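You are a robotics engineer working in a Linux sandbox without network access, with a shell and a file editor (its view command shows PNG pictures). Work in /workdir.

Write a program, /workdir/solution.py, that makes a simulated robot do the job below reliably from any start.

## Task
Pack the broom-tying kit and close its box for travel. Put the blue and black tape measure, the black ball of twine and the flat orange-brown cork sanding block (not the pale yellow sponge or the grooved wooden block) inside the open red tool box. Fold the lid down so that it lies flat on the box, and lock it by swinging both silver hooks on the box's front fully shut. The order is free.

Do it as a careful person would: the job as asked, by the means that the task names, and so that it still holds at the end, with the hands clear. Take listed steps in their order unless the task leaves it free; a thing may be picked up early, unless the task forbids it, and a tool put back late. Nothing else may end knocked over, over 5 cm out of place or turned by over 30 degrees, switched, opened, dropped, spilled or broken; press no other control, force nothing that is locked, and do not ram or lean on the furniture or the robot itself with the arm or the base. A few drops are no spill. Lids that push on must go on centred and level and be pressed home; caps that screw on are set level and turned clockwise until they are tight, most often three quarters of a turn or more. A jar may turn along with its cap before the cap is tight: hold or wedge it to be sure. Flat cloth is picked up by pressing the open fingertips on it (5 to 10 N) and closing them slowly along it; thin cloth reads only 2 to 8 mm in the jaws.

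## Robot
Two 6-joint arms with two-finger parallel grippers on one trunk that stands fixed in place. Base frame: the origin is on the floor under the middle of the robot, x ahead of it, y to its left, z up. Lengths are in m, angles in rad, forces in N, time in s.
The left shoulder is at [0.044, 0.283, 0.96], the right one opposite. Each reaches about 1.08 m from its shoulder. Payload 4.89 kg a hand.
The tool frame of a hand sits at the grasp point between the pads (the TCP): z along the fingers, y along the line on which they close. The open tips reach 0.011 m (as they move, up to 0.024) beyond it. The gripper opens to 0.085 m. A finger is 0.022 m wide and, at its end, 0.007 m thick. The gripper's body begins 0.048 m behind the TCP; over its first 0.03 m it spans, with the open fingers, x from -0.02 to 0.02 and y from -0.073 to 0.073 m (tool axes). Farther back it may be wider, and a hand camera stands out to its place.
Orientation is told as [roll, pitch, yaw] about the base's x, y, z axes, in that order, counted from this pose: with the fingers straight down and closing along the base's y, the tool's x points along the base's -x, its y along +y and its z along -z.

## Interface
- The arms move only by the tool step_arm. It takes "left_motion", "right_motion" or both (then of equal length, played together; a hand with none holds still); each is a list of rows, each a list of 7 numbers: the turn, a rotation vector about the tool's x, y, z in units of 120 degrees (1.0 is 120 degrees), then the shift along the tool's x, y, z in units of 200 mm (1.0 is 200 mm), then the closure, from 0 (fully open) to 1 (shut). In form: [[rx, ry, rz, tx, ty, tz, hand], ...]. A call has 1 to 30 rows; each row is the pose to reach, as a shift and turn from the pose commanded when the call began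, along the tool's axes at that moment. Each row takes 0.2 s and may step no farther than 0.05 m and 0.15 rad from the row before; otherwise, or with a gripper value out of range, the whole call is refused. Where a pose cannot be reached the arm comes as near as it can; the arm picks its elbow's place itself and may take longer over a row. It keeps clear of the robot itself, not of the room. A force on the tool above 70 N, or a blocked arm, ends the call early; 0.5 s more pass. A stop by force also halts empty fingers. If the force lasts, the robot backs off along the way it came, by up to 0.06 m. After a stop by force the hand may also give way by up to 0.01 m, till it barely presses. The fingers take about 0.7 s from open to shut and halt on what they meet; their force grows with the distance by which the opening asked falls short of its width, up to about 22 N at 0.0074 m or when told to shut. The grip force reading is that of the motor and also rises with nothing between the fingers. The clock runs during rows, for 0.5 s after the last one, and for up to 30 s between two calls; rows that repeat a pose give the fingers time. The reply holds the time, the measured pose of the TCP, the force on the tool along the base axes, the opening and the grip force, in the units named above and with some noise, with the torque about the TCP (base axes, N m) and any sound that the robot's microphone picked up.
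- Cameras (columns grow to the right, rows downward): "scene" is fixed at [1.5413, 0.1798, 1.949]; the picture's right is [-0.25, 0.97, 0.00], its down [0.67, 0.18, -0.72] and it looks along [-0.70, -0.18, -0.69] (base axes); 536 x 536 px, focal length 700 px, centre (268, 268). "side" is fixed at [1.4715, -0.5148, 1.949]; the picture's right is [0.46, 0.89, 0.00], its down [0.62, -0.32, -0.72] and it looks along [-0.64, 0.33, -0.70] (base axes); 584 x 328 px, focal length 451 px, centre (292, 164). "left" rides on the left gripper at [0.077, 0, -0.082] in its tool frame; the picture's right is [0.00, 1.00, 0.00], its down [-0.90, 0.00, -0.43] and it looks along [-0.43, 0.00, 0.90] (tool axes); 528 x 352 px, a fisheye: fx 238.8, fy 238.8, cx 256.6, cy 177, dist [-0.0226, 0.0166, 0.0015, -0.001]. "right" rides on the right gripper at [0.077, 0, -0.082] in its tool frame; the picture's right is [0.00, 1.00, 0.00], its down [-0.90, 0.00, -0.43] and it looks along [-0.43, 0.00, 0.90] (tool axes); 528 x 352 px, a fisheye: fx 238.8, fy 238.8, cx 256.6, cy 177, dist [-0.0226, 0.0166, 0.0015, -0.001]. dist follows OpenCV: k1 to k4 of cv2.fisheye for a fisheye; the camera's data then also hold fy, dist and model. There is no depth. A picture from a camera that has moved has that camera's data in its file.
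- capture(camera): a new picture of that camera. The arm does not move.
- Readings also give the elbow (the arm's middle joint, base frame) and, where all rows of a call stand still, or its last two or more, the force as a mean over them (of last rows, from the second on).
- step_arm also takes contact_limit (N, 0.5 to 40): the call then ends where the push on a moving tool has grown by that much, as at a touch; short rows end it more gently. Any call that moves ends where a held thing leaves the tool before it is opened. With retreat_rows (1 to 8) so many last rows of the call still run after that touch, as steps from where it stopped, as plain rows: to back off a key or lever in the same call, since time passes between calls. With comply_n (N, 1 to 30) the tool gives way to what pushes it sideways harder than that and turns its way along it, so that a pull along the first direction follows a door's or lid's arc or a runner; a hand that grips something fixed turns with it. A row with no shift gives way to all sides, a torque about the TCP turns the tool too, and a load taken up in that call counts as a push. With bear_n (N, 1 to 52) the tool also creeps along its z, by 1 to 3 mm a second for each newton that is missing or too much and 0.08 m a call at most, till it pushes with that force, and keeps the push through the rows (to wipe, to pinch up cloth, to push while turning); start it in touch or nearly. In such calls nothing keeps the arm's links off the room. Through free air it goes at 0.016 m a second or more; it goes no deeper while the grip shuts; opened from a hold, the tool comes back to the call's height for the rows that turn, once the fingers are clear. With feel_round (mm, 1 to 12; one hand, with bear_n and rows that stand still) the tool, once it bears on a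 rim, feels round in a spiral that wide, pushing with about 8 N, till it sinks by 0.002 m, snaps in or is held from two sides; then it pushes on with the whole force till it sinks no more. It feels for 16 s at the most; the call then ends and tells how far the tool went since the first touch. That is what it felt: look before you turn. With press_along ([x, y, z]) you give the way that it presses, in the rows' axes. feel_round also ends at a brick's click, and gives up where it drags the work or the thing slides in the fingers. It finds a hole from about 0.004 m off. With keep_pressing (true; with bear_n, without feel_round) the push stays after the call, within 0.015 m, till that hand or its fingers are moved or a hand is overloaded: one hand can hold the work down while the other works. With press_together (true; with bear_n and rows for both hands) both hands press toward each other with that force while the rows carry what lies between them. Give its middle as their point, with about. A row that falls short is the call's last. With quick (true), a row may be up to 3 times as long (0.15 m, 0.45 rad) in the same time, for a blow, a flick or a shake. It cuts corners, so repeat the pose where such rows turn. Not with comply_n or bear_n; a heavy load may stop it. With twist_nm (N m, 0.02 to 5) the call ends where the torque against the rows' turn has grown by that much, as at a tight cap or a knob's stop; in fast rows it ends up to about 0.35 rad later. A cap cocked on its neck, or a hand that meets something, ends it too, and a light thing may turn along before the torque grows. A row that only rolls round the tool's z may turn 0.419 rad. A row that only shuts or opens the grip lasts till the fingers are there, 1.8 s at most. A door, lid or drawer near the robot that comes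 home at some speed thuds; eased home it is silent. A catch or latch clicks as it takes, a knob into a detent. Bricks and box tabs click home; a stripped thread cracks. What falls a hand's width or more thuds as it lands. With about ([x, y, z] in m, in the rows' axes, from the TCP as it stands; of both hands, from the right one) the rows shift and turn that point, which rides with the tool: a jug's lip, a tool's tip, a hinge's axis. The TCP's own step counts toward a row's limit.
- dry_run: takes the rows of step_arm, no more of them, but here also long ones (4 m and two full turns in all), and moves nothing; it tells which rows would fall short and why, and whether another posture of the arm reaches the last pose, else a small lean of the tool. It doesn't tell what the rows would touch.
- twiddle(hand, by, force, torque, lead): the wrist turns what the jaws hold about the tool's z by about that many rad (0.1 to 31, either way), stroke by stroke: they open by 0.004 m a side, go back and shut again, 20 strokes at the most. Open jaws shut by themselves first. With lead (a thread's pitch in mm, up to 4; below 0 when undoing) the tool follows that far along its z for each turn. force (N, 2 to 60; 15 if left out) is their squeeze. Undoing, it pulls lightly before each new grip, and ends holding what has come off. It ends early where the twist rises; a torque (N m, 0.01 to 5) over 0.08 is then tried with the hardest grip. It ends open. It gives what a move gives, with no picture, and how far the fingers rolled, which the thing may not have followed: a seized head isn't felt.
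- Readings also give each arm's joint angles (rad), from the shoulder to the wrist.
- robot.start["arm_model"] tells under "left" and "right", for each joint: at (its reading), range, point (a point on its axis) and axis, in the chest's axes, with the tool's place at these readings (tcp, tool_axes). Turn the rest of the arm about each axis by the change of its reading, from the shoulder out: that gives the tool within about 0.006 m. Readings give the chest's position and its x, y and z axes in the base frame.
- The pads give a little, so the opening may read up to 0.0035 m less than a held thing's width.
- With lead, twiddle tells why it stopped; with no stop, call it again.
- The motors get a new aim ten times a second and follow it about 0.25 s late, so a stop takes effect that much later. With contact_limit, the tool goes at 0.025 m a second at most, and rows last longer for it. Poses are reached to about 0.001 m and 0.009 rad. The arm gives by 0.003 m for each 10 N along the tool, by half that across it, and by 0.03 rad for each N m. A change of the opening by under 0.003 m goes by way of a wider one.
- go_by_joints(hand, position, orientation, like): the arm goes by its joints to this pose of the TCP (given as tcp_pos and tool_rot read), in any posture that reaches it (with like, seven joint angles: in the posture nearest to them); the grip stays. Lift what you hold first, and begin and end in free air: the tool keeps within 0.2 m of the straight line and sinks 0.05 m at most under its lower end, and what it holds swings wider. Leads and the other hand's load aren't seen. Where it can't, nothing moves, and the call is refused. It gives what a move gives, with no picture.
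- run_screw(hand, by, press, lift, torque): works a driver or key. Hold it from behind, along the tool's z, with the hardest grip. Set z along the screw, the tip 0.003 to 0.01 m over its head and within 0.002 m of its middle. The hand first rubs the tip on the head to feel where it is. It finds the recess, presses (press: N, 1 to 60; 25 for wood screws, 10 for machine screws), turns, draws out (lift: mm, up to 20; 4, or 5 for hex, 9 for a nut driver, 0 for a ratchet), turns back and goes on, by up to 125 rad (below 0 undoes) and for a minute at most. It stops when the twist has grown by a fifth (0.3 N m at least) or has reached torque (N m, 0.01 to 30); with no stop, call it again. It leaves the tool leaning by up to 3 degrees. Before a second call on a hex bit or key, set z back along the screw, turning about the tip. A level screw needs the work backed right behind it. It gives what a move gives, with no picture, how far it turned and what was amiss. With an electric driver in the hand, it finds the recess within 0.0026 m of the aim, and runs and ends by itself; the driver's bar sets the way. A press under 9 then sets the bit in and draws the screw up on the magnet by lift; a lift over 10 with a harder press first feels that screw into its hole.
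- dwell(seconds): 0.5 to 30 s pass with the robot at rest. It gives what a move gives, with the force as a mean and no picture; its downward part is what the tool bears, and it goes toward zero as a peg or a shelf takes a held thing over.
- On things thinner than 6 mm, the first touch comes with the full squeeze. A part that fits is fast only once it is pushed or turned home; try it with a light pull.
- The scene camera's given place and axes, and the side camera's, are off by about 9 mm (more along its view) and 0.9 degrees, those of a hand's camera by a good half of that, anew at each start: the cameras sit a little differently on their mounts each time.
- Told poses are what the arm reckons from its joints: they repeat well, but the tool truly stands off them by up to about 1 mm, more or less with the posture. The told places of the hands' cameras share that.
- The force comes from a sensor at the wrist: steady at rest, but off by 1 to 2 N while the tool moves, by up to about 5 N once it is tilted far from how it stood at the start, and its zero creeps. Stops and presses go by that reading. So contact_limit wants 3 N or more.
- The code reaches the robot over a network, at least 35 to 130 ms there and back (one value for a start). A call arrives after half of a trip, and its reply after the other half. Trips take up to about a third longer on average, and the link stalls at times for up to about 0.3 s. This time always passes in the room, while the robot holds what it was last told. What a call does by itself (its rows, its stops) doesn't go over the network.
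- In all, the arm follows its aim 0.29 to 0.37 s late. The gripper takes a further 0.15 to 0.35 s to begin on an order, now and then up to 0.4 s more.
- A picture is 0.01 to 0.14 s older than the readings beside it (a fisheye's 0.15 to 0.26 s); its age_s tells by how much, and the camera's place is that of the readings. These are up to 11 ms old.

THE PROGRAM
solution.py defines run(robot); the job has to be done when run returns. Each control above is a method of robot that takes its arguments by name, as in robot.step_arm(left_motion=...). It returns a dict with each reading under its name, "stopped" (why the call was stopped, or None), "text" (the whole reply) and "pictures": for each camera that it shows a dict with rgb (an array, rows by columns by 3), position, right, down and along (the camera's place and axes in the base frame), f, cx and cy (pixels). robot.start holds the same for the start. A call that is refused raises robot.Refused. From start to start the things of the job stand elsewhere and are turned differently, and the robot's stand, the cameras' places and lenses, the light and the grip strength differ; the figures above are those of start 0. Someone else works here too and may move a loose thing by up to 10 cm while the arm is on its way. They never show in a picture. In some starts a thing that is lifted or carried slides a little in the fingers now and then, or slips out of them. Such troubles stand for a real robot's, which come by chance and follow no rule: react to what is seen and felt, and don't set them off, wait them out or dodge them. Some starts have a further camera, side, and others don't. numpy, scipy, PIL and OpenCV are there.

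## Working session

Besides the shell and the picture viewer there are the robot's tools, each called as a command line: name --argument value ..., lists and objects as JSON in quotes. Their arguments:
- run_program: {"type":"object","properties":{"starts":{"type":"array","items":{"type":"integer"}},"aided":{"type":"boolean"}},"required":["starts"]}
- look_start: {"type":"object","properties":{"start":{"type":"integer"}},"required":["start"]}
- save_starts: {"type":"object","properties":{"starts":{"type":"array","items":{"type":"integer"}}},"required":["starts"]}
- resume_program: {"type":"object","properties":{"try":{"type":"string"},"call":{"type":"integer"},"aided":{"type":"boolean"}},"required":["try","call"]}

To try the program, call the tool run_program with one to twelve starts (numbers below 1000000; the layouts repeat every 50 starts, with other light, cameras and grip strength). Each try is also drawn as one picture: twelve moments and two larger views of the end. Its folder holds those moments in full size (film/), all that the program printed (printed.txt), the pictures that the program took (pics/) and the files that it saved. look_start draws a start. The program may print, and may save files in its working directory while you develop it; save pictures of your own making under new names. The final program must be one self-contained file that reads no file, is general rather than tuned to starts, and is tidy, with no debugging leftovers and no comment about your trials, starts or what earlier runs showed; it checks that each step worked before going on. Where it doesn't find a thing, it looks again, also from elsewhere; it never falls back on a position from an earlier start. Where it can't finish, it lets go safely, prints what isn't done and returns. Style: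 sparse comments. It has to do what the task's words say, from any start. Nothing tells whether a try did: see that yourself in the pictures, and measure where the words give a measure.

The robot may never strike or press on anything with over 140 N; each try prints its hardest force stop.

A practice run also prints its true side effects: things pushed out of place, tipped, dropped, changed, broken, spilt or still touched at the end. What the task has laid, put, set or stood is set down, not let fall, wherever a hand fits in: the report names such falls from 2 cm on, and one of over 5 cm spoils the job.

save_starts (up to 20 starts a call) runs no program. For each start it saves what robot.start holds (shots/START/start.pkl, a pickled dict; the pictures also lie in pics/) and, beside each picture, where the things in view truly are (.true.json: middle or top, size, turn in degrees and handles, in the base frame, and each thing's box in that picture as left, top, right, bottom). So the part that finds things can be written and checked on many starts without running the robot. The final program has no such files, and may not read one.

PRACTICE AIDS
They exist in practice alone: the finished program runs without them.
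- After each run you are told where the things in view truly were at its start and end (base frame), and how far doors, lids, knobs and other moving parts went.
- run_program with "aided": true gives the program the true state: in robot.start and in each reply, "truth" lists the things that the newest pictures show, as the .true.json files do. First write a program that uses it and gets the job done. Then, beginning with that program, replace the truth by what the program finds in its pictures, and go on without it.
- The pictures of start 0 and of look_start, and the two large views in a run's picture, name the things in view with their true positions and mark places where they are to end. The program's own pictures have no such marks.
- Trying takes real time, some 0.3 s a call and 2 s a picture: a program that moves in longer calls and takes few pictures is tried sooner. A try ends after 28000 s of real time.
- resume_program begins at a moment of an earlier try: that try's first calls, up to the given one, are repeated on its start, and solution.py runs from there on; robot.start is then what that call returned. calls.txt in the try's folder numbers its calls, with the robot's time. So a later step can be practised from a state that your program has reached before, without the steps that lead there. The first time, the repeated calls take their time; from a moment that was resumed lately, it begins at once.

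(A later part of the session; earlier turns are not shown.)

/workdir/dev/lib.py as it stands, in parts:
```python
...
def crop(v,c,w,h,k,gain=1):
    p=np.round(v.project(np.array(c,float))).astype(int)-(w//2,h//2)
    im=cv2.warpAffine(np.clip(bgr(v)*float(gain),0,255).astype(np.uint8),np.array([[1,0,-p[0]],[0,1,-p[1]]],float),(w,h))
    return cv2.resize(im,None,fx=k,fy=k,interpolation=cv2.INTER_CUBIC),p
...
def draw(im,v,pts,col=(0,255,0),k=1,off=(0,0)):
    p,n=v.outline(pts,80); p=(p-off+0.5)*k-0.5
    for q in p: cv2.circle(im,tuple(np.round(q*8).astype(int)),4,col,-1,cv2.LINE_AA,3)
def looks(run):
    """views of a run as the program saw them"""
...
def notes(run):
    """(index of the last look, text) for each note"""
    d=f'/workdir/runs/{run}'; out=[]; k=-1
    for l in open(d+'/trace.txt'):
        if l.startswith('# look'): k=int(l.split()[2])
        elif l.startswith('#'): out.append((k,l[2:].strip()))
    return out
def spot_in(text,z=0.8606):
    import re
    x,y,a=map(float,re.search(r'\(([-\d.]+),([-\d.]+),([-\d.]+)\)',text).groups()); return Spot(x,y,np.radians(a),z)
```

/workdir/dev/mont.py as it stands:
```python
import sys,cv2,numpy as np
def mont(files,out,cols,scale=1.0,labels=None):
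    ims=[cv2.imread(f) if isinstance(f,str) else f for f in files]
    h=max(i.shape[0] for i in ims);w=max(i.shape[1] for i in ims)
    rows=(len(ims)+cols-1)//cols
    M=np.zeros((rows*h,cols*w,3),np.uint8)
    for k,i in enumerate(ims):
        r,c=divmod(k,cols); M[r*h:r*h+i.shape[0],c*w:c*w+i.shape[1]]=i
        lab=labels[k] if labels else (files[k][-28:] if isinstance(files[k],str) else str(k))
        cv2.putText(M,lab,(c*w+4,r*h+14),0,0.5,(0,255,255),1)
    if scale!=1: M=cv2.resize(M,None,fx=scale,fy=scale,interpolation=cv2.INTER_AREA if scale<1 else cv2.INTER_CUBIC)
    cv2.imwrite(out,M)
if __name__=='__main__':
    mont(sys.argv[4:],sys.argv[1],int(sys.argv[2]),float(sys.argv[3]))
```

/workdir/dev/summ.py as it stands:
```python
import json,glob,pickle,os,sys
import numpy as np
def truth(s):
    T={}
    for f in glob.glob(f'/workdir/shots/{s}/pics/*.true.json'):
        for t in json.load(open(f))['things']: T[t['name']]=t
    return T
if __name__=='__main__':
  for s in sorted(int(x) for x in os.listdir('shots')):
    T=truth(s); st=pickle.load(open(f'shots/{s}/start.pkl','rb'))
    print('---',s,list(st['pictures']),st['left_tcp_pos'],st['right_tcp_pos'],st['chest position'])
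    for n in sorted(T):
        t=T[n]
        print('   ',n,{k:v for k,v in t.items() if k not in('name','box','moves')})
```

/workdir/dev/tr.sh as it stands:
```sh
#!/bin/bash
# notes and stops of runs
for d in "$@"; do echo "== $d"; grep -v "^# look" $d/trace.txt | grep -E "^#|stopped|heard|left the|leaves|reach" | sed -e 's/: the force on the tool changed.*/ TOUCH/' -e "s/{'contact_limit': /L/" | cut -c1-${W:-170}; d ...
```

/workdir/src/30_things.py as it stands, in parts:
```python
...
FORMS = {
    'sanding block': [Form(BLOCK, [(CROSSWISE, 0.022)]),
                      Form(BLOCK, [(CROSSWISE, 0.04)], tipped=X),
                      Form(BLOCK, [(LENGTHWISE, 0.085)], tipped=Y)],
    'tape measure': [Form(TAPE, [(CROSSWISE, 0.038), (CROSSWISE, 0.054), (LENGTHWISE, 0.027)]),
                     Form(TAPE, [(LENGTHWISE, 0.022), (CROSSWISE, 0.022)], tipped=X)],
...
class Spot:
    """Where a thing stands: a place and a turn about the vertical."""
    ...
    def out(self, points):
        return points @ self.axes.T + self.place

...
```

run_program --starts '[9,5,11,6,15,19]'

```text
start 9: the program ran to its end; ended at 617 s after 217 calls; force stops 0; side effects: none; picture: runs/012_start9/film.png
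truly, at the start (base frame, m): tape measure middle [0.483, 0.023, 0.893], turned -150.0 degrees; tool box middle [0.652, 0.2, 0.922], turned -90.0 degrees; ball of twine middle [0.527, -0.383, 0.895], turned -51.0 degrees; sanding block middle [0.491, -0.241, 0.875], turned -9.0 degrees; tool box lid middle [0.814, 0.2, 1.07], turned to 105.0 degrees (shut 0.0, open 105.0); left tool box latch middle [0.542, 0.292, 0.955], turned to 60.0 degrees (shut 0.0, open 60.0); right tool box latch middle [0.542, 0.052, 0.955], turned to 60.0 degrees (shut 0.0, open 60.0); drill chuck middle [0.727, -0.231, 1.058], turned to 0.0 degrees (shut 0.0, open 360.0)
truly, at the end (base frame, m): tape measure middle [0.652, 0.312, 0.897], turned -90.0 degrees; tool box middle [0.652, 0.2, 0.922], turned -90.0 degrees; ball of twine middle [0.65, 0.057, 0.899], turned -172.0 degrees; sanding block middle [0.651, 0.18, 0.879], turned 90.0 degrees; tool box lid middle [0.649, 0.2, 1.017], turned to -0.0 degrees (shut 0.0, open 105.0); left tool box latch middle [0.542, 0.315, 0.974], turned to 0.0 degrees (shut 0.0, open 60.0); right tool box latch middle [0.542, 0.075, 0.974], turned to 0.0 degrees (shut 0.0, open 60.0)
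truly, parts that move: tool box lid turns from 0 (shut) to 105 (open) degrees: 105 at the start, -0 to 105 on the way, -0 at the end; left tool box latch turns from 0 (shut) to 60 (open) degrees: 60 at the start, -0 to 60 on the way, 0 at the end; right tool box latch turns from 0 (shut) to 60 (open) degrees: 60 at the start, -0 to 60 on the way, 0 at the end; drill chuck turns from 0 (shut) to 360 (open) degrees: 0 at the start, 0 to 0 on the way, 0 at the end; drill direction switch slides from -5 (shut) to 5 (open) mm: 5 at the start, 5 to 5 on the way, 5 at the end; drill trigger slides from 0 (shut) to 8 (open) mm: -0 at the start, -0 to -0 on the way, -0 at the end; drill battery release latch turns from 0 (shut) to 14 (open) degrees: -0 at the start, -0 to -0 on the way, -0 at the end; broom head bristles turns from 0 (shut) to 28 (open) degrees: 0.1 at the start, 0.1 to 0.1 on the way, 0.1 at the end
Setback: the tape measure slipped out of the fingers
Setback: the ball of twine is not where it was
Done: packed, closed and locked.

start 5: the program ran to its end; ended at 379 s after 128 calls; force stops 0; side effects: none; picture: runs/012_start5/film.png
truly, at the start (base frame, m): tape measure middle [0.732, -0.261, 0.893], turned 104.0 degrees; tool box middle [0.752, 0.1, 0.922], turned -90.0 degrees; ball of twine middle [0.65, -0.412, 0.895], turned -122.0 degrees; sanding block middle [0.823, -0.194, 0.875], turned 83.0 degrees; tool box lid middle [0.914, 0.1, 1.07], turned to 105.0 degrees (shut 0.0, open 105.0); left tool box latch middle [0.642, 0.192, 0.955], turned to 60.0 degrees (shut 0.0, open 60.0); right tool box latch middle [0.642, -0.048, 0.955], turned to 60.0 degrees (shut 0.0, open 60.0)
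truly, at the end (base frame, m): tape measure middle [0.75, 0.04, 0.897], turned -180.0 degrees; tool box middle [0.752, 0.1, 0.922], turned -90.0 degrees; ball of twine middle [0.75, -0.044, 0.899], turned 10.0 degrees; sanding block middle [0.733, 0.14, 0.879], turned -180.0 degrees; tool box lid middle [0.749, 0.1, 1.017], turned to -0.0 degrees (shut 0.0, open 105.0); left tool box latch middle [0.642, 0.215, 0.974], turned to 0.0 degrees (shut 0.0, open 60.0); right tool box latch middle [0.642, -0.025, 0.974], turned to 0.0 degrees (shut 0.0, open 60.0)
truly, parts that move: tool box lid turns from 0 (shut) to 105 (open) degrees: 105 at the start, -0 to 105 on the way, -0 at the end; left tool box latch turns from 0 (shut) to 60 (open) degrees: 60 at the start, -0 to 60 on the way, 0 at the end; right tool box latch turns from 0 (shut) to 60 (open) degrees: 60 at the start, 0 to 60 on the way, 0 at the end; drill chuck turns from 0 (shut) to 360 (open) degrees: 0 at the start, 0 to 0 on the way, 0 at the end; drill trigger slides from 0 (shut) to 8 (open) mm: -0 at the start, -0 to -0 on the way, -0 at the end; drill battery release latch turns from 0 (shut) to 14 (open) degrees: -0 at the start, -0 to -0 on the way, -0 at the end; drill direction switch slides from -5 (shut) to 5 (open) mm: 5 at the start, 5 to 5 on the way, 5 at the end
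Done: packed, closed and locked.

start 11: the program ran to its end; ended at 449 s after 149 calls; force stops 0; side effects: none; picture: runs/012_start11/film.png
truly, at the start (base frame, m): tape measure middle [0.617, -0.178, 0.893], turned 136.0 degrees; tool box middle [0.652, 0.15, 0.922], turned -90.0 degrees; ball of twine middle [0.517, -0.51, 0.895], turned -98.0 degrees; sanding block middle [0.516, -0.29, 0.875], turned 169.0 degrees; tool box lid middle [0.814, 0.15, 1.07], turned to 105.0 degrees (shut 0.0, open 105.0); left tool box latch middle [0.542, 0.242, 0.955], turned to 60.0 degrees (shut 0.0, open 60.0); right tool box latch middle [0.542, 0.002, 0.955], turned to 60.0 degrees (shut 0.0, open 60.0)
truly, at the end (base frame, m): tape measure middle [0.653, 0.253, 0.897], turned -91.0 degrees; tool box middle [0.652, 0.15, 0.922], turned -90.0 degrees; ball of twine middle [0.655, 0.068, 0.906], turned -143.0 degrees; sanding block middle [0.655, 0.162, 0.879], turned -91.0 degrees; tool box lid middle [0.649, 0.15, 1.017], turned to -0.0 degrees (shut 0.0, open 105.0); left tool box latch middle [0.542, 0.265, 0.974], turned to 0.0 degrees (shut 0.0, open 60.0); right tool box latch middle [0.542, 0.025, 0.974], turned to 0.0 degrees (shut 0.0, open 60.0); drill direction switch middle [0.709, -0.379, 1.024], slid to 0.005 (shut -0.005, open 0.005); cordless drill middle [0.714, -0.379, 0.998], turned 82.0 degrees
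truly, parts that move: tool box lid turns from 0 (shut) to 105 (open) degrees: 105 at the start, -0 to 105 on the way, -0 at the end; left tool box latch turns from 0 (shut) to 60 (open) degrees: 60 at the start, -0 to 60 on the way, 0 at the end; right tool box latch turns from 0 (shut) to 60 (open) degrees: 60 at the start, -0 to 60 on the way, 0 at the end; drill direction switch slides from -5 (shut) to 5 (open) mm: 5 at the start, 5 to 5 on the way, 5 at the end; drill trigger slides from 0 (shut) to 8 (open) mm: -0 at the start, -0 to -0 on the way, -0 at the end; drill chuck turns from 0 (shut) to 360 (open) degrees: 0 at the start, 0 to 0 on the way, 0 at the end; drill battery release latch turns from 0 (shut) to 14 (open) degrees: -0 at the start, -0 to -0 on the way, -0 at the end; broom head bristles turns from 0 (shut) to 28 (open) degrees: 0.1 at the start, 0.1 to 0.1 on the way, 0.1 at the end
Setback: the ball of twine slipped out of the fingers
Done: packed, closed and locked.

start 6: the program ran to its end; ended at 379 s after 126 calls; force stops 0; side effects: none; picture: runs/012_start6/film.png
truly, at the start (base frame, m): tape measure middle [0.597, -0.132, 0.893], turned -13.0 degrees; tool box middle [0.652, 0.2, 0.922], turned -90.0 degrees; ball of twine middle [0.55, -0.267, 0.895], turned 84.0 degrees; sanding block middle [0.447, -0.04, 0.875], turned 95.0 degrees; tool box lid middle [0.814, 0.2, 1.07], turned to 105.0 degrees (shut 0.0, open 105.0); left tool box latch middle [0.542, 0.292, 0.955], turned to 60.0 degrees (shut 0.0, open 60.0); right tool box latch middle [0.542, 0.052, 0.955], turned to 60.0 degrees (shut 0.0, open 60.0)
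truly, at the end (base frame, m): tape measure middle [0.653, 0.142, 0.897], turned 180.0 degrees; tool box middle [0.652, 0.2, 0.922], turned -90.0 degrees; ball of twine middle [0.651, 0.06, 0.899], turned -141.0 degrees; sanding block middle [0.651, 0.261, 0.879], turned 90.0 degrees; tool box lid middle [0.649, 0.2, 1.017], turned to -0.0 degrees (shut 0.0, open 105.0); left tool box latch middle [0.542, 0.315, 0.974], turned to 0.0 degrees (shut 0.0, open 60.0); right tool box latch middle [0.542, 0.075, 0.974], turned to 0.0 degrees (shut 0.0, open 60.0)
truly, parts that move: tool box lid turns from 0 (shut) to 105 (open) degrees: 105 at the start, -0 to 105 on the way, -0 at the end; left tool box latch turns from 0 (shut) to 60 (open) degrees: 60 at the start, 0 to 60 on the way, 0 at the end; right tool box latch turns from 0 (shut) to 60 (open) degrees: 60 at the start, -0 to 60 on the way, 0 at the end; drill direction switch slides from -5 (shut) to 5 (open) mm: 5 at the start, 5 to 5 on the way, 5 at the end; drill trigger slides from 0 (shut) to 8 (open) mm: -0 at the start, -0 to -0 on the way, -0 at the end; drill chuck turns from 0 (shut) to 360 (open) degrees: 0 at the start, 0 to 0 on the way, 0 at the end; drill battery release latch turns from 0 (shut) to 14 (open) degrees: -0 at the start, -0 to -0 on the way, -0 at the end; broom head bristles turns from 0 (shut) to 28 (open) degrees: 0.1 at the start, 0.1 to 0.1 on the way, 0.1 at the end
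Done: packed, closed and locked.

start 15: the program ran to its end; ended at 368 s after 123 calls; force stops 0; side effects: none; picture: runs/012_start15/film.png
truly, at the start (base frame, m): tape measure middle [0.603, -0.101, 0.893], turned -122.0 degrees; tool box middle [0.652, 0.15, 0.922], turned -90.0 degrees; ball of twine middle [0.446, -0.446, 0.895], turned -22.0 degrees; sanding block middle [0.574, -0.289, 0.875], turned 148.0 degrees; tool box lid middle [0.814, 0.15, 1.07], turned to 105.0 degrees (shut 0.0, open 105.0); left tool box latch middle [0.542, 0.242, 0.955], turned to 60.0 degrees (shut 0.0, open 60.0); right tool box latch middle [0.542, 0.002, 0.955], turned to 60.0 degrees (shut 0.0, open 60.0); drill chuck middle [0.727, -0.281, 1.058], turned to 0.0 degrees (shut 0.0, open 360.0); drill trigger middle [0.717, -0.357, 1.015], slid to -0.0 (shut 0.0, open 0.008); drill direction switch middle [0.709, -0.379, 1.024], slid to 0.005 (shut -0.005, open 0.005); cordless drill middle [0.714, -0.38, 0.998], turned 82.0 degrees
truly, at the end (base frame, m): tape measure middle [0.664, 0.273, 0.897], turned -113.0 degrees; tool box middle [0.652, 0.15, 0.922], turned -90.0 degrees; ball of twine middle [0.649, 0.032, 0.899], turned -142.0 degrees; sanding block middle [0.649, 0.154, 0.879], turned -90.0 degrees; tool box lid middle [0.649, 0.15, 1.017], turned to -0.0 degrees (shut 0.0, open 105.0); left tool box latch middle [0.542, 0.265, 0.974], turned to 0.0 degrees (shut 0.0, open 60.0); right tool box latch middle [0.542, 0.025, 0.974], turned to 0.0 degrees (shut 0.0, open 60.0); drill direction switch middle [0.709, -0.379, 1.024], slid to 0.005 (shut -0.005, open 0.005); cordless drill middle [0.714, -0.38, 0.998], turned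 82.0 degrees
truly, parts that move: tool box lid turns from 0 (shut) to 105 (open) degrees: 105 at the start, -0 to 105 on the way, -0 at the end; left tool box latch turns from 0 (shut) to 60 (open) degrees: 60 at the start, -0 to 60 on the way, 0 at the end; right tool box latch turns from 0 (shut) to 60 (open) degrees: 60 at the start, -0 to 60 on the way, 0 at the end; drill chuck turns from 0 (shut) to 360 (open) degrees: 0 at the start, 0 to 0 on the way, 0 at the end; drill trigger slides from 0 (shut) to 8 (open) mm: -0 at the start, -0 to -0 on the way, -0 at the end; drill direction switch slides from -5 (shut) to 5 (open) mm: 5 at the start, 5 to 5 on the way, 5 at the end; drill battery release latch turns from 0 (shut) to 14 (open) degrees: -0 at the start, -0 to -0 on the way, -0 at the end; broom head bristles turns from 0 (shut) to 28 (open) degrees: 0.1 at the start, 0.1 to 0.1 on the way, 0.1 at the end
Done: packed, closed and locked.

start 19: the program ran to its end; ended at 387 s after 132 calls; force stops 0; side effects: none; picture: runs/012_start19/film.png
truly, at the start (base frame, m): tape measure middle [0.745, -0.114, 0.893], turned 77.0 degrees; tool box middle [0.652, 0.15, 0.922], turned -90.0 degrees; ball of twine middle [0.613, -0.474, 0.895], turned -165.0 degrees; sanding block middle [0.445, -0.034, 0.875], turned 137.0 degrees; tool box lid middle [0.814, 0.15, 1.07], turned to 105.0 degrees (shut 0.0, open 105.0); left tool box latch middle [0.542, 0.242, 0.955], turned to 60.0 degrees (shut 0.0, open 60.0); right tool box latch middle [0.542, 0.002, 0.955], turned to 60.0 degrees (shut 0.0, open 60.0)
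truly, at the end (base frame, m): tape measure middle [0.628, 0.211, 0.897], turned 180.0 degrees; tool box middle [0.652, 0.15, 0.922], turned -90.0 degrees; ball of twine middle [0.656, 0.139, 0.899], turned -173.0 degrees; sanding block middle [0.652, 0.033, 0.879], turned -90.0 degrees; tool box lid middle [0.649, 0.15, 1.017], turned to -0.0 degrees (shut 0.0, open 105.0); left tool box latch middle [0.542, 0.265, 0.974], turned to 0.0 degrees (shut 0.0, open 60.0); right tool box latch middle [0.542, 0.025, 0.974], turned to 0.0 degrees (shut 0.0, open 60.0); drill direction switch middle [0.709, -0.379, 1.024], slid to 0.005 (shut -0.005, open 0.005); cordless drill middle [0.714, -0.38, 0.998], turned 82.0 degrees
truly, parts that move: tool box lid turns from 0 (shut) to 105 (open) degrees: 105 at the start, -0 to 105 on the way, -0 at the end; left tool box latch turns from 0 (shut) to 60 (open) degrees: 60 at the start, 0 to 60 on the way, 0 at the end; right tool box latch turns from 0 (shut) to 60 (open) degrees: 60 at the start, -0 to 60 on the way, 0 at the end; drill direction switch slides from -5 (shut) to 5 (open) mm: 5 at the start, 5 to 5 on the way, 5 at the end; drill trigger slides from 0 (shut) to 8 (open) mm: -0 at the start, -0 to -0 on the way, -0 at the end; drill chuck turns from 0 (shut) to 360 (open) degrees: 0 at the start, 0 to 0 on the way, 0 at the end; drill battery release latch turns from 0 (shut) to 14 (open) degrees: -0 at the start, -0 to -0 on the way, -0 at the end
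Done: packed, closed and locked.
```

```bash
cd /workdir; W=190 dev/tr.sh runs/012_start9 runs/012_start11 | grep -v "^# route"
```

```text
== runs/012_start9
# calibrated 0.8603 1018
# box (0.6514,0.2011,-0.2) 0.2745 1.833
# drill (0.7137,-0.3280,83.0) [np.float64(0.47433617357233016)]
# found sand/f0 (0.4892,-0.2395,-9.1) s=0.73 | next sand/f0 (0.7110,0.6331,92.3) s=0.33
# found tape/f0 (0.4825,0.0250,29.9) s=0.74 | next
# found ball/f0 (0.5247,-0.3818,0.0) s=0.68 | next ball/f0 (0.7078,-0.7817,0.0) s=0.24
# plan tape measure right 0.3343 0.032 0.056 -21 0.02689
# check tape/f0 (0.4785,0.0283,40.7) s=0.61
# plan tape measure right 0.3249 0.032 0.056 -21 0.02892
# check tape/f0 (0.4777,0.0288,42.8) s=0.58
# carry [[0.4744, 0.0248, 0.9123], [0.4583, 0.0606, 0.9835], [0.4439, 0.117, 0.9341], [0.4383, 0.1672, 0.9343], [0.4454, 0.2087, 0.9343], [0.4671, 0.2398, 0.9985], [0.5036, 0.2608, 1.0529], 
# at grasp tape/f0 (0.4760,0.0302,45.1) s=0.67 0.006115
    106.9 r [0.4579, 0.0596, 0.9845] [-0.01, -0.356, 0.789] F [0.6, -0.9, 0.5] w 0.0191 0.0  stopped in row 9 (right hand): the held thing left the tool; the commanded pose is now the measur
# SETBACK the tape measure slipped out of the fingers
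# box (0.6514,0.2016,-0.3) 0.2743 1.833
# drill (0.7137,-0.3282,82.8) [np.float64(0.4666575132666225)]
# box check (0.6508,0.1987,-0.1) 0.3042 1.833
# found sand/f0 (0.4892,-0.2398,-9.1) s=0.73 | next sand/f0 (0.7114,0.6332,91.7) s=0.35
# found tape/f0 (0.4758,0.0398,44.2) s=0.71 | next
# found ball/f0 (0.5249,-0.3814,0.0) s=0.68 | next ball/f0 (0.7071,-0.7827,0.0) s=0.24
# plan tape measure right 0.5272 0.032 0.056 -21 0.01924
# check tape/f0 (0.4802,0.0471,45.6) s=0.54
# plan tape measure right 0.572 0.032 0.056 -30 0.02078
# check tape/f0 (0.4774,0.0458,49.1) s=0.58
# plan tape measure right 0.5527 0.032 0.056 -30 0.02152
# check tape/f0 (0.4780,0.0463,46.6) s=0.57
# carry [[0.4727, 0.0404, 0.9115], [0.4559, 0.0737, 0.9415], [0.4411, 0.1296, 0.934], [0.4344, 0.1803, 0.9342], [0.4394, 0.2235, 0.9342], [0.4581, 0.2577, 0.9787], [0.491, 0.2829, 1.0271], [
# at grasp tape/f0 (0.4807,0.0563,50.6) s=0.56 0.01179
# box check (0.6502,0.1986,0.4) 0.3355 1.833
    259.6 r [0.6516, 0.3188, 0.9028] [-0.004, -0.516, 1.576] F [2.2, -0.7, -0.7] w 0.0336 35.9 L3.5} stopped in row 18 (right hand) TOUCH
# set down [0.0005, 0.0001, 0.0005]
# check tape/f0 (0.6487,0.3157,89.1) s=0.51
# plan sanding block right 0.1888 0.062 0.085 0 0.03403
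# check sand/f0 (0.4897,-0.2395,-8.9) s=0.69
# carry [[0.4892, -0.2398, 0.8989], [0.5155, -0.2179, 0.9189], [0.5535, -0.1845, 0.9189], [0.5878, -0.1496, 0.9189], [0.6166, -0.1127, 0.9709], [0.6388, -0.0732, 1.0358], [0.6538, -0.0309, 1
# at grasp sand/f0 (0.4919,-0.2408,-10.4) s=0.65 0.003941
# box check (0.6503,0.2000,-0.8) 0.2324 1.833
    306.8 r [0.6511, 0.1786, 0.8887] [0.0, -0.005, 1.565] F [0.0, -0.5, 0.5] w 0.0619 36.5 L3.5} stopped in row 18 (right hand) TOUCH
# set down [0.0003, -0.0001, 0.0008]
# check sand/f0 (0.6487,0.1815,89.3) s=0.71
# plan ball of twine right 0.4838 0.07467 0.085 -7 0.09522
# check ball/f0 (0.5471,-0.3983,0.0) s=0.20
# SETBACK the ball of twine is not where it was
# box (0.6512,0.2009,-0.2) 0.2689 1.833
# drill (0.7137,-0.3280,83.4) [np.float64(0.46573815264551016)]
# box check (0.6510,0.1985,-0.2) 0.3112 1.833
# found sand/f0 (0.6524,0.1803,90.4) s=0.68 | next sand/f2 (0.6392,0.1997,181.4) s=0.31
# found tape/f0 (0.6546,0.3122,87.6) s=0.52 | next
# found ball/f0 (0.5981,-0.3553,0.0) s=0.61 | next ball/f0 (0.7083,-0.7820,0.0) s=0.23
# plan ball of twine right 0.502 0.07519 0.085 -7 0.03454
# check ball/f0 (0.5953,-0.3552,0.0) s=0.54
# carry [[0.5965, -0.3562, 0.9092], [0.5984, -0.3312, 0.9301], [0.6036, -0.2922, 0.931], [0.6088, -0.2532, 0.9316], [0.614, -0.2143, 0.9319], [0.6192, -0.1753, 0.932], [0.6244, -0.1363, 0.93
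# at grasp ball/f0 (0.5970,-0.3566,0.0) s=0.52 0.001599
# box check (0.6511,0.2027,-0.3) 0.2939 1.833
    463.2 r [0.6506, 0.0589, 0.9005] [-0.003, -0.124, -1.578] F [-0.3, -0.2, 0.4] w 0.072 31.2 L3.5} stopped in row 17 (right hand) TOUCH
# set down [0.0001, 0.0004, 0.0022]
# check ball/f0 (0.6495,0.0567,0.0) s=0.73
# box check (0.6510,0.1995,0.2) 0.3088 1.833
# found sand/f0 (0.6523,0.1806,90.1) s=0.67 | next sand/f2 (0.6459,0.1992,177.5) s=0.30
# found tape/f0 (0.6562,0.3131,89.2) s=0.61 | next
# found ball/f0 (0.6505,0.0561,0.0) s=0.72 | next ball/f0 (0.3601,0.1150,0.0) s=0.40
    522.1 l [0.5628, 0.1997, 1.0214] [-0.958, 0.0, 1.576] F [3.1, 0.1, -2.0] w 0.0853 0.0   heard: thud
# box check (0.6504,0.1997,-0.1) 0.4008 0
    575.9 r [0.5171, 0.0552, 1.0103] [0.08, -0.78, -0.066] F [0.7, -2.6, -0.8] w 0.0 29.0 L4} stopped in row 10 (right hand) TOUCH
# hook felt 5
# box check (0.6493,0.2003,-0.7) 0.3166 0
# hook seen 0 [np.float32(0.5190785)]
    599.2 r [0.5179, 0.295, 1.0104] [0.108, -0.782, -0.082] F [0.8, -3.2, -1.1] w 0.0 30.2 L4} stopped in row 9 (right hand) TOUCH
# hook felt 5
# box check (0.6492,0.1999,0.6) 0.3229 0
# hook seen -1 [np.float32(0.5274141)]
== runs/012_start11
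# calibrated 0.8603 1149
# box (0.6519,0.1500,-0.3) 0.3018 1.833
# drill (0.7149,-0.3792,81.5) [np.float64(0.46436297032951473)]
# found sand/f0 (0.5156,-0.2890,-11.2) s=0.75 | next sand/f0 (0.7112,0.5822,93.4) s=0.34
# found tape/f0 (0.6168,-0.1767,137.4) s=0.74 | next
# found ball/f0 (0.5155,-0.5085,0.0) s=0.59 | next ball/f0 (0.9842,-0.6478,0.0) s=0.22
# plan tape measure right 0.2435 0.032 0.056 -14 0.03313
# check tape/f0 (0.6159,-0.1773,135.0) s=0.67
# carry [[0.6141, -0.1743, 0.9129], [0.6241, -0.1403, 0.9606], [0.642, -0.0929, 1.0391], [0.6568, -0.0452, 1.0543], [0.6674, 0.0029, 1.0443], [0.673, 0.0515, 0.9603], [0.6735, 0.1006, 0.9839
# at grasp tape/f0 (0.6167,-0.1738,140.5) s=0.62 0.005002
# box check (0.6509,0.1527,0.6) 0.2826 1.833
    119.4 r [0.653, 0.2503, 0.9023] [0.0, -0.243, 1.571] F [-0.8, -0.6, -2.2] w 0.032 41.3 L3.5} stopped in row 19 (right hand) TOUCH
# set down [0.0006, 0.0003, -0.0]
# check tape/f0 (0.6508,0.2517,-88.0) s=0.55
# plan sanding block right 0.1877 0.062 0.085 0 0.107
# check sand/f0 (0.5154,-0.2887,-10.7) s=0.69
# carry [[0.5156, -0.289, 0.8989], [0.5413, -0.2654, 0.9189], [0.5783, -0.2295, 0.9189], [0.6111, -0.1922, 0.9189], [0.6379, -0.153, 0.9784], [0.6573, -0.1114, 1.0399], [0.6687, -0.0672, 1.0
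# at grasp sand/f0 (0.5172,-0.2895,-11.5) s=0.63 0.002024
# box check (0.6519,0.1494,-1.2) 0.2366 1.833
    168.1 r [0.6517, 0.1304, 0.8884] [-0.005, 0.002, 1.562] F [-0.4, -0.4, 1.3] w 0.062 40.5 L3.5} stopped in row 18 (right hand) TOUCH
# set down [-0.0001, 0.0004, 0.0005]
# check sand/f0 (0.6511,0.1324,89.0) s=0.71
# plan ball of twine right 0.4818 0.07519 0.085 -7 0.1218
# check ball/f0 (0.5132,-0.5110,0.0) s=0.60
# carry [[0.5139, -0.5094, 0.9092], [0.5203, -0.4806, 0.9301], [0.5322, -0.436, 0.9311], [0.5441, -0.3914, 0.9318], [0.556, -0.3468, 0.9323], [0.5679, -0.3022, 0.9324], [0.5798, -0.2576, 0.9
# at grasp ball/f0 (0.5144,-0.5100,0.0) s=0.51 0.001888
    209.7 r [0.6494, 0.0109, 1.0465] [0.003, -0.127, -1.576] F [0.1, -0.8, -0.3] w 0.0624 0.1  stopped in row 18 (right hand): the held thing left the tool; the commanded pose is now the mea
# SETBACK the ball of twine slipped out of the fingers
# box (0.6514,0.1501,-0.2) 0.3047 1.833
# drill (0.7145,-0.3793,81.8) [np.float64(0.4568209284257202)]
# box check (0.6515,0.1492,0.0) 0.33 1.833
# found sand/f0 (0.6571,0.1630,88.9) s=0.71 | next sand/f2 (0.6423,0.1794,5.2) s=0.37
# found tape/f0 (0.6573,0.2529,88.1) s=0.61 | next
# found ball/f1 (0.6564,0.0674,25.8) s=0.62 | next ball/f1 (0.8360,0.7062,12.4) s=0.48
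# box check (0.6514,0.1493,0.1) 0.3295 1.833
# found sand/f0 (0.6572,0.1634,88.0) s=0.68 | next sand/f2 (0.6474,0.1843,190.8) s=0.28
# found tape/f0 (0.6570,0.2540,88.8) s=0.68 | next
# found ball/f1 (0.6577,0.0666,29.2) s=0.63 | next ball/f0 (0.3574,0.0846,0.0) s=0.43
    352.2 l [0.5633, 0.1493, 1.0211] [-0.958, 0.0, 1.569] F [3.5, 1.3, 2.6] w 0.0851 0.0   heard: thud
# box check (0.6506,0.1495,-0.0) 0.403 0
    407.3 r [0.5179, 0.0055, 1.0105] [0.086, -0.782, -0.063] F [0.1, -2.5, -1.1] w 0.0 32.8 L4} stopped in row 10 (right hand) TOUCH
# hook felt 4
# box check (0.6495,0.1507,-0.7) 0.3391 0
# hook seen 1 [np.float32(0.55503017)]
    430.8 r [0.5183, 0.2452, 1.0107] [0.115, -0.784, -0.081] F [-0.7, -2.9, -1.1] w 0.0 33.5 L4} stopped in row 9 (right hand) TOUCH
# hook felt 5
# box check (0.6496,0.1491,0.5) 0.3444 0
# hook seen 0 [np.float32(0.53759825)]
```

View /workdir/runs/012_start11/film.png

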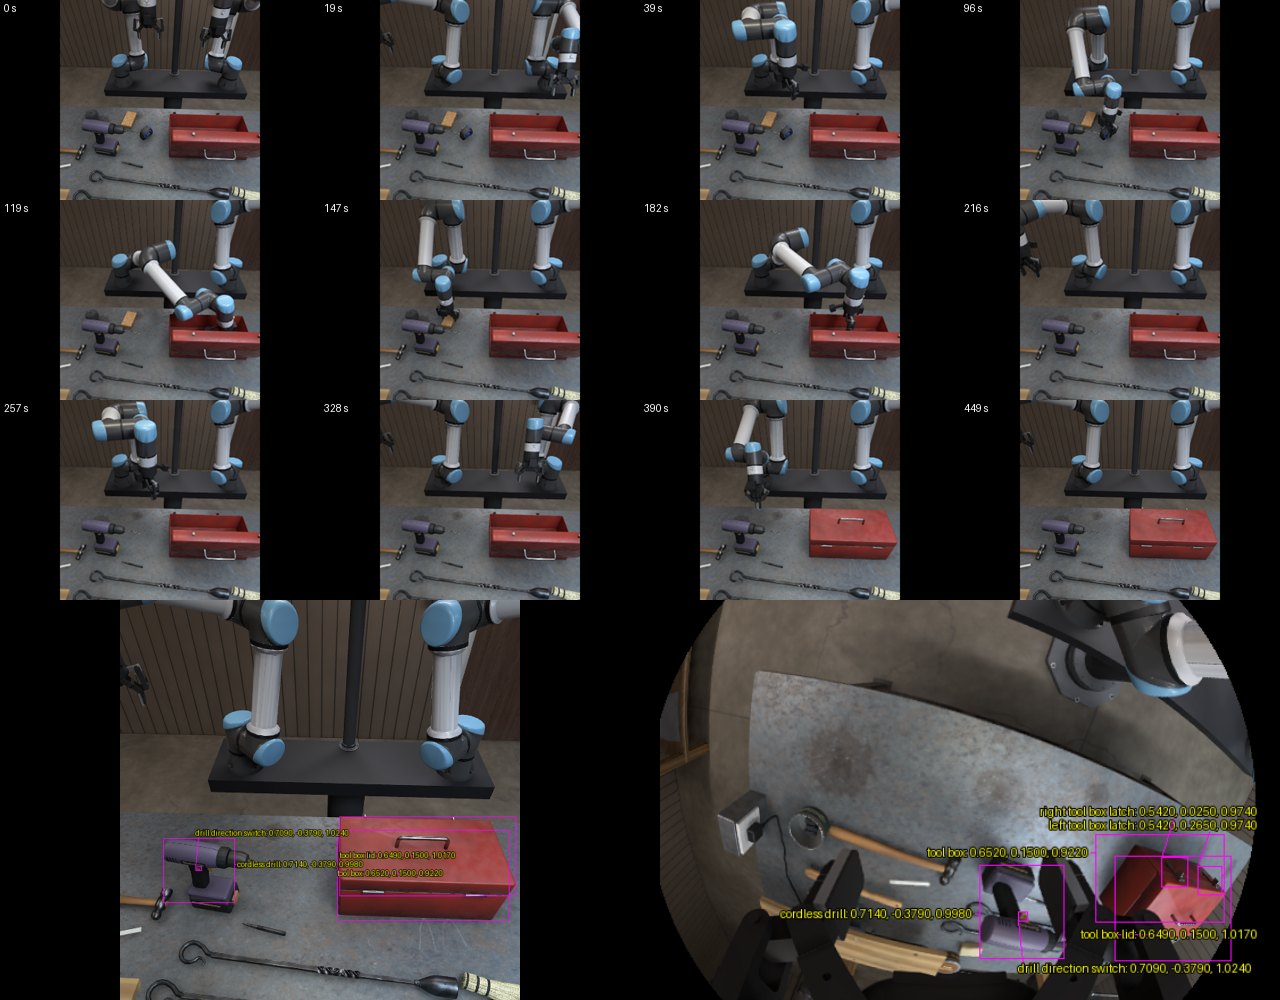

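```bash
cd /workdir/dev; export OMP_NUM_THREADS=1 OPENBLAS_NUM_THREADS=1; grep -n -B1 -A14 "# plan tape" ../runs/012_start9/trace.txt | cut -c1-170 | sed -n 1,32p; cat > t20.py <<'EOF'
from lib import *
run='012_start9'; V=looks(run); N=notes(run); ims=[]
for k,t in N:
    if t.startswith(('check tape','at grasp tape')):
        v=V[k]; sp=spot_in(t); f=FORMS['tape measure'][0]
        im,p=crop(v,sp.place+0.03*Z,150,130,3,1.5)
        draw(im,v,sp.out(f.points),(0,255,0),3,p)
        if len(ims)<3: draw(im,v,Spot(0.483,0.023,np.radians(30),0.8606).out(f.points),(0,0,255),3,p)
        cv2.putText(im,f'{k} {t[:60]}',(3,15),0,0.42,(255,255,255)); ims.append(im)
ims=ims[:6]
cv2.imwrite('../view/a.png',np.vstack([np.hstack(ims[:3]),np.hstack(ims[3:6])]))
EOF
python t20.py
```

```text
31-# found ball/f0 (0.5247,-0.3818,0.0) s=0.68 | next ball/f0 (0.7078,-0.7817,0.0) s=0.24
32:# plan tape measure right 0.3343 0.032 0.056 -21 0.02689
33-    86.4 r [0.5502, -0.4202, 1.2002] [0.003, -0.002, 0.005] F [0.2, 0.0, 0.0] w 0.0565 0.1   
34-    92.0 r [0.4531, 0.0075, 0.9807] [0.001, -0.363, 0.52] F [0.7, -1.2, 0.4] w 0.0565 0.0   
35-    92.9 r [0.4532, 0.0073, 0.9808] [0.001, -0.363, 0.52] F [0.5, -1.0, 0.4] w 0.0565 0.1   
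36-# look 10 right
37-# check tape/f0 (0.4785,0.0283,40.7) s=0.61
38:# plan tape measure right 0.3249 0.032 0.056 -21 0.02892
39-    94.7 r [0.4532, 0.0073, 0.9808] [0.001, -0.363, 0.52] F [0.9, -1.2, 0.2] w 0.0565 0.0   
40-    96.3 r [0.454, 0.0075, 0.9821] [0.0, -0.363, 0.705] F [1.2, -1.0, 0.7] w 0.0565 0.1   
41-# look 11 right
42-# check tape/f0 (0.4777,0.0288,42.8) s=0.58
43-# carry [[0.4744, 0.0248, 0.9123], [0.4583, 0.0606, 0.9835], [0.4439, 0.117, 0.9341], [0.4383, 0.1672, 0.9343], [0.4454, 0.2087, 0.9343], [0.4671, 0.2398, 0.9985], [0.
44-    102.4 r [0.4786, 0.0291, 0.8986] [0.003, -0.37, 0.712] F [1.1, -0.9, 0.8] w 0.0565 0.0 {'contact_limit': 5}  
45-# look 12 right
46-# at grasp tape/f0 (0.4760,0.0302,45.1) s=0.67 0.006115
47-    104.6 r [0.4786, 0.029, 0.8988] [0.002, -0.37, 0.714] F [2.0, -1.2, 1.6] w 0.0319 36.7   
48-    106.9 r [0.4579, 0.0596, 0.9845] [-0.01, -0.356, 0.789] F [0.6, -0.9, 0.5] w 0.0191 0.0  stopped in row 9 (right hand): the held thing left the tool; the commanded
49-    108.3 r [0.4584, 0.0593, 1.0147] [-0.01, -0.354, 0.787] F [1.1, -0.8, -0.1] w 0.0191 0.0   
50-# SETBACK the tape measure slipped out of the fingers
51-    113.8 r [0.5773, -0.3723, 1.1807] [-0.08, -0.124, 0.515] F [0.4, -0.2, -0.2] w 0.0191 0.0   
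52-    118.2 r [0.4215, -0.6001, 1.2696] [0.002, -0.004, 0.299] F [0.5, 0.3, -0.4] w 0.0191 0.1   
--
91-# found ball/f0 (0.5249,-0.3814,0.0) s=0.68 | next ball/f0 (0.7071,-0.7827,0.0) s=0.24
92:# plan tape measure right 0.5272 0.032 0.056 -21 0.01924
93-    210.5 l [0.4367, 0.558, 1.2606] [0.031, -0.016, -0.277] F [0.1, -0.3, 0.3] w 0.0853 0.1   
94-    212.1 l [0.4197, 0.5796, 1.2706] [0.0, -0.002, -0.299] F [0.1, -0.2, 0.4] w 0.0853 0.1   
95-    214.2 r [0.4202, -0.6006, 1.2692] [0.0, 0.0, 0.297] F [0.4, -0.5, -0.2] w 0.0565 0.0   
96-    219.7 r [0.5665, -0.2004, 1.074] [-0.068, -0.241, 0.625] F [0.7, -1.2, 0.0] w 0.0565 0.0   
97-    223.1 r [0.4403, 0.0078, 0.9903] [0.002, -0.367, 0.777] F [1.5, -1.7, 0.5] w 0.0565 0.0   
98-# look 26 right
99-# check tape/f0 (0.4802,0.0471,45.6) s=0.54
```

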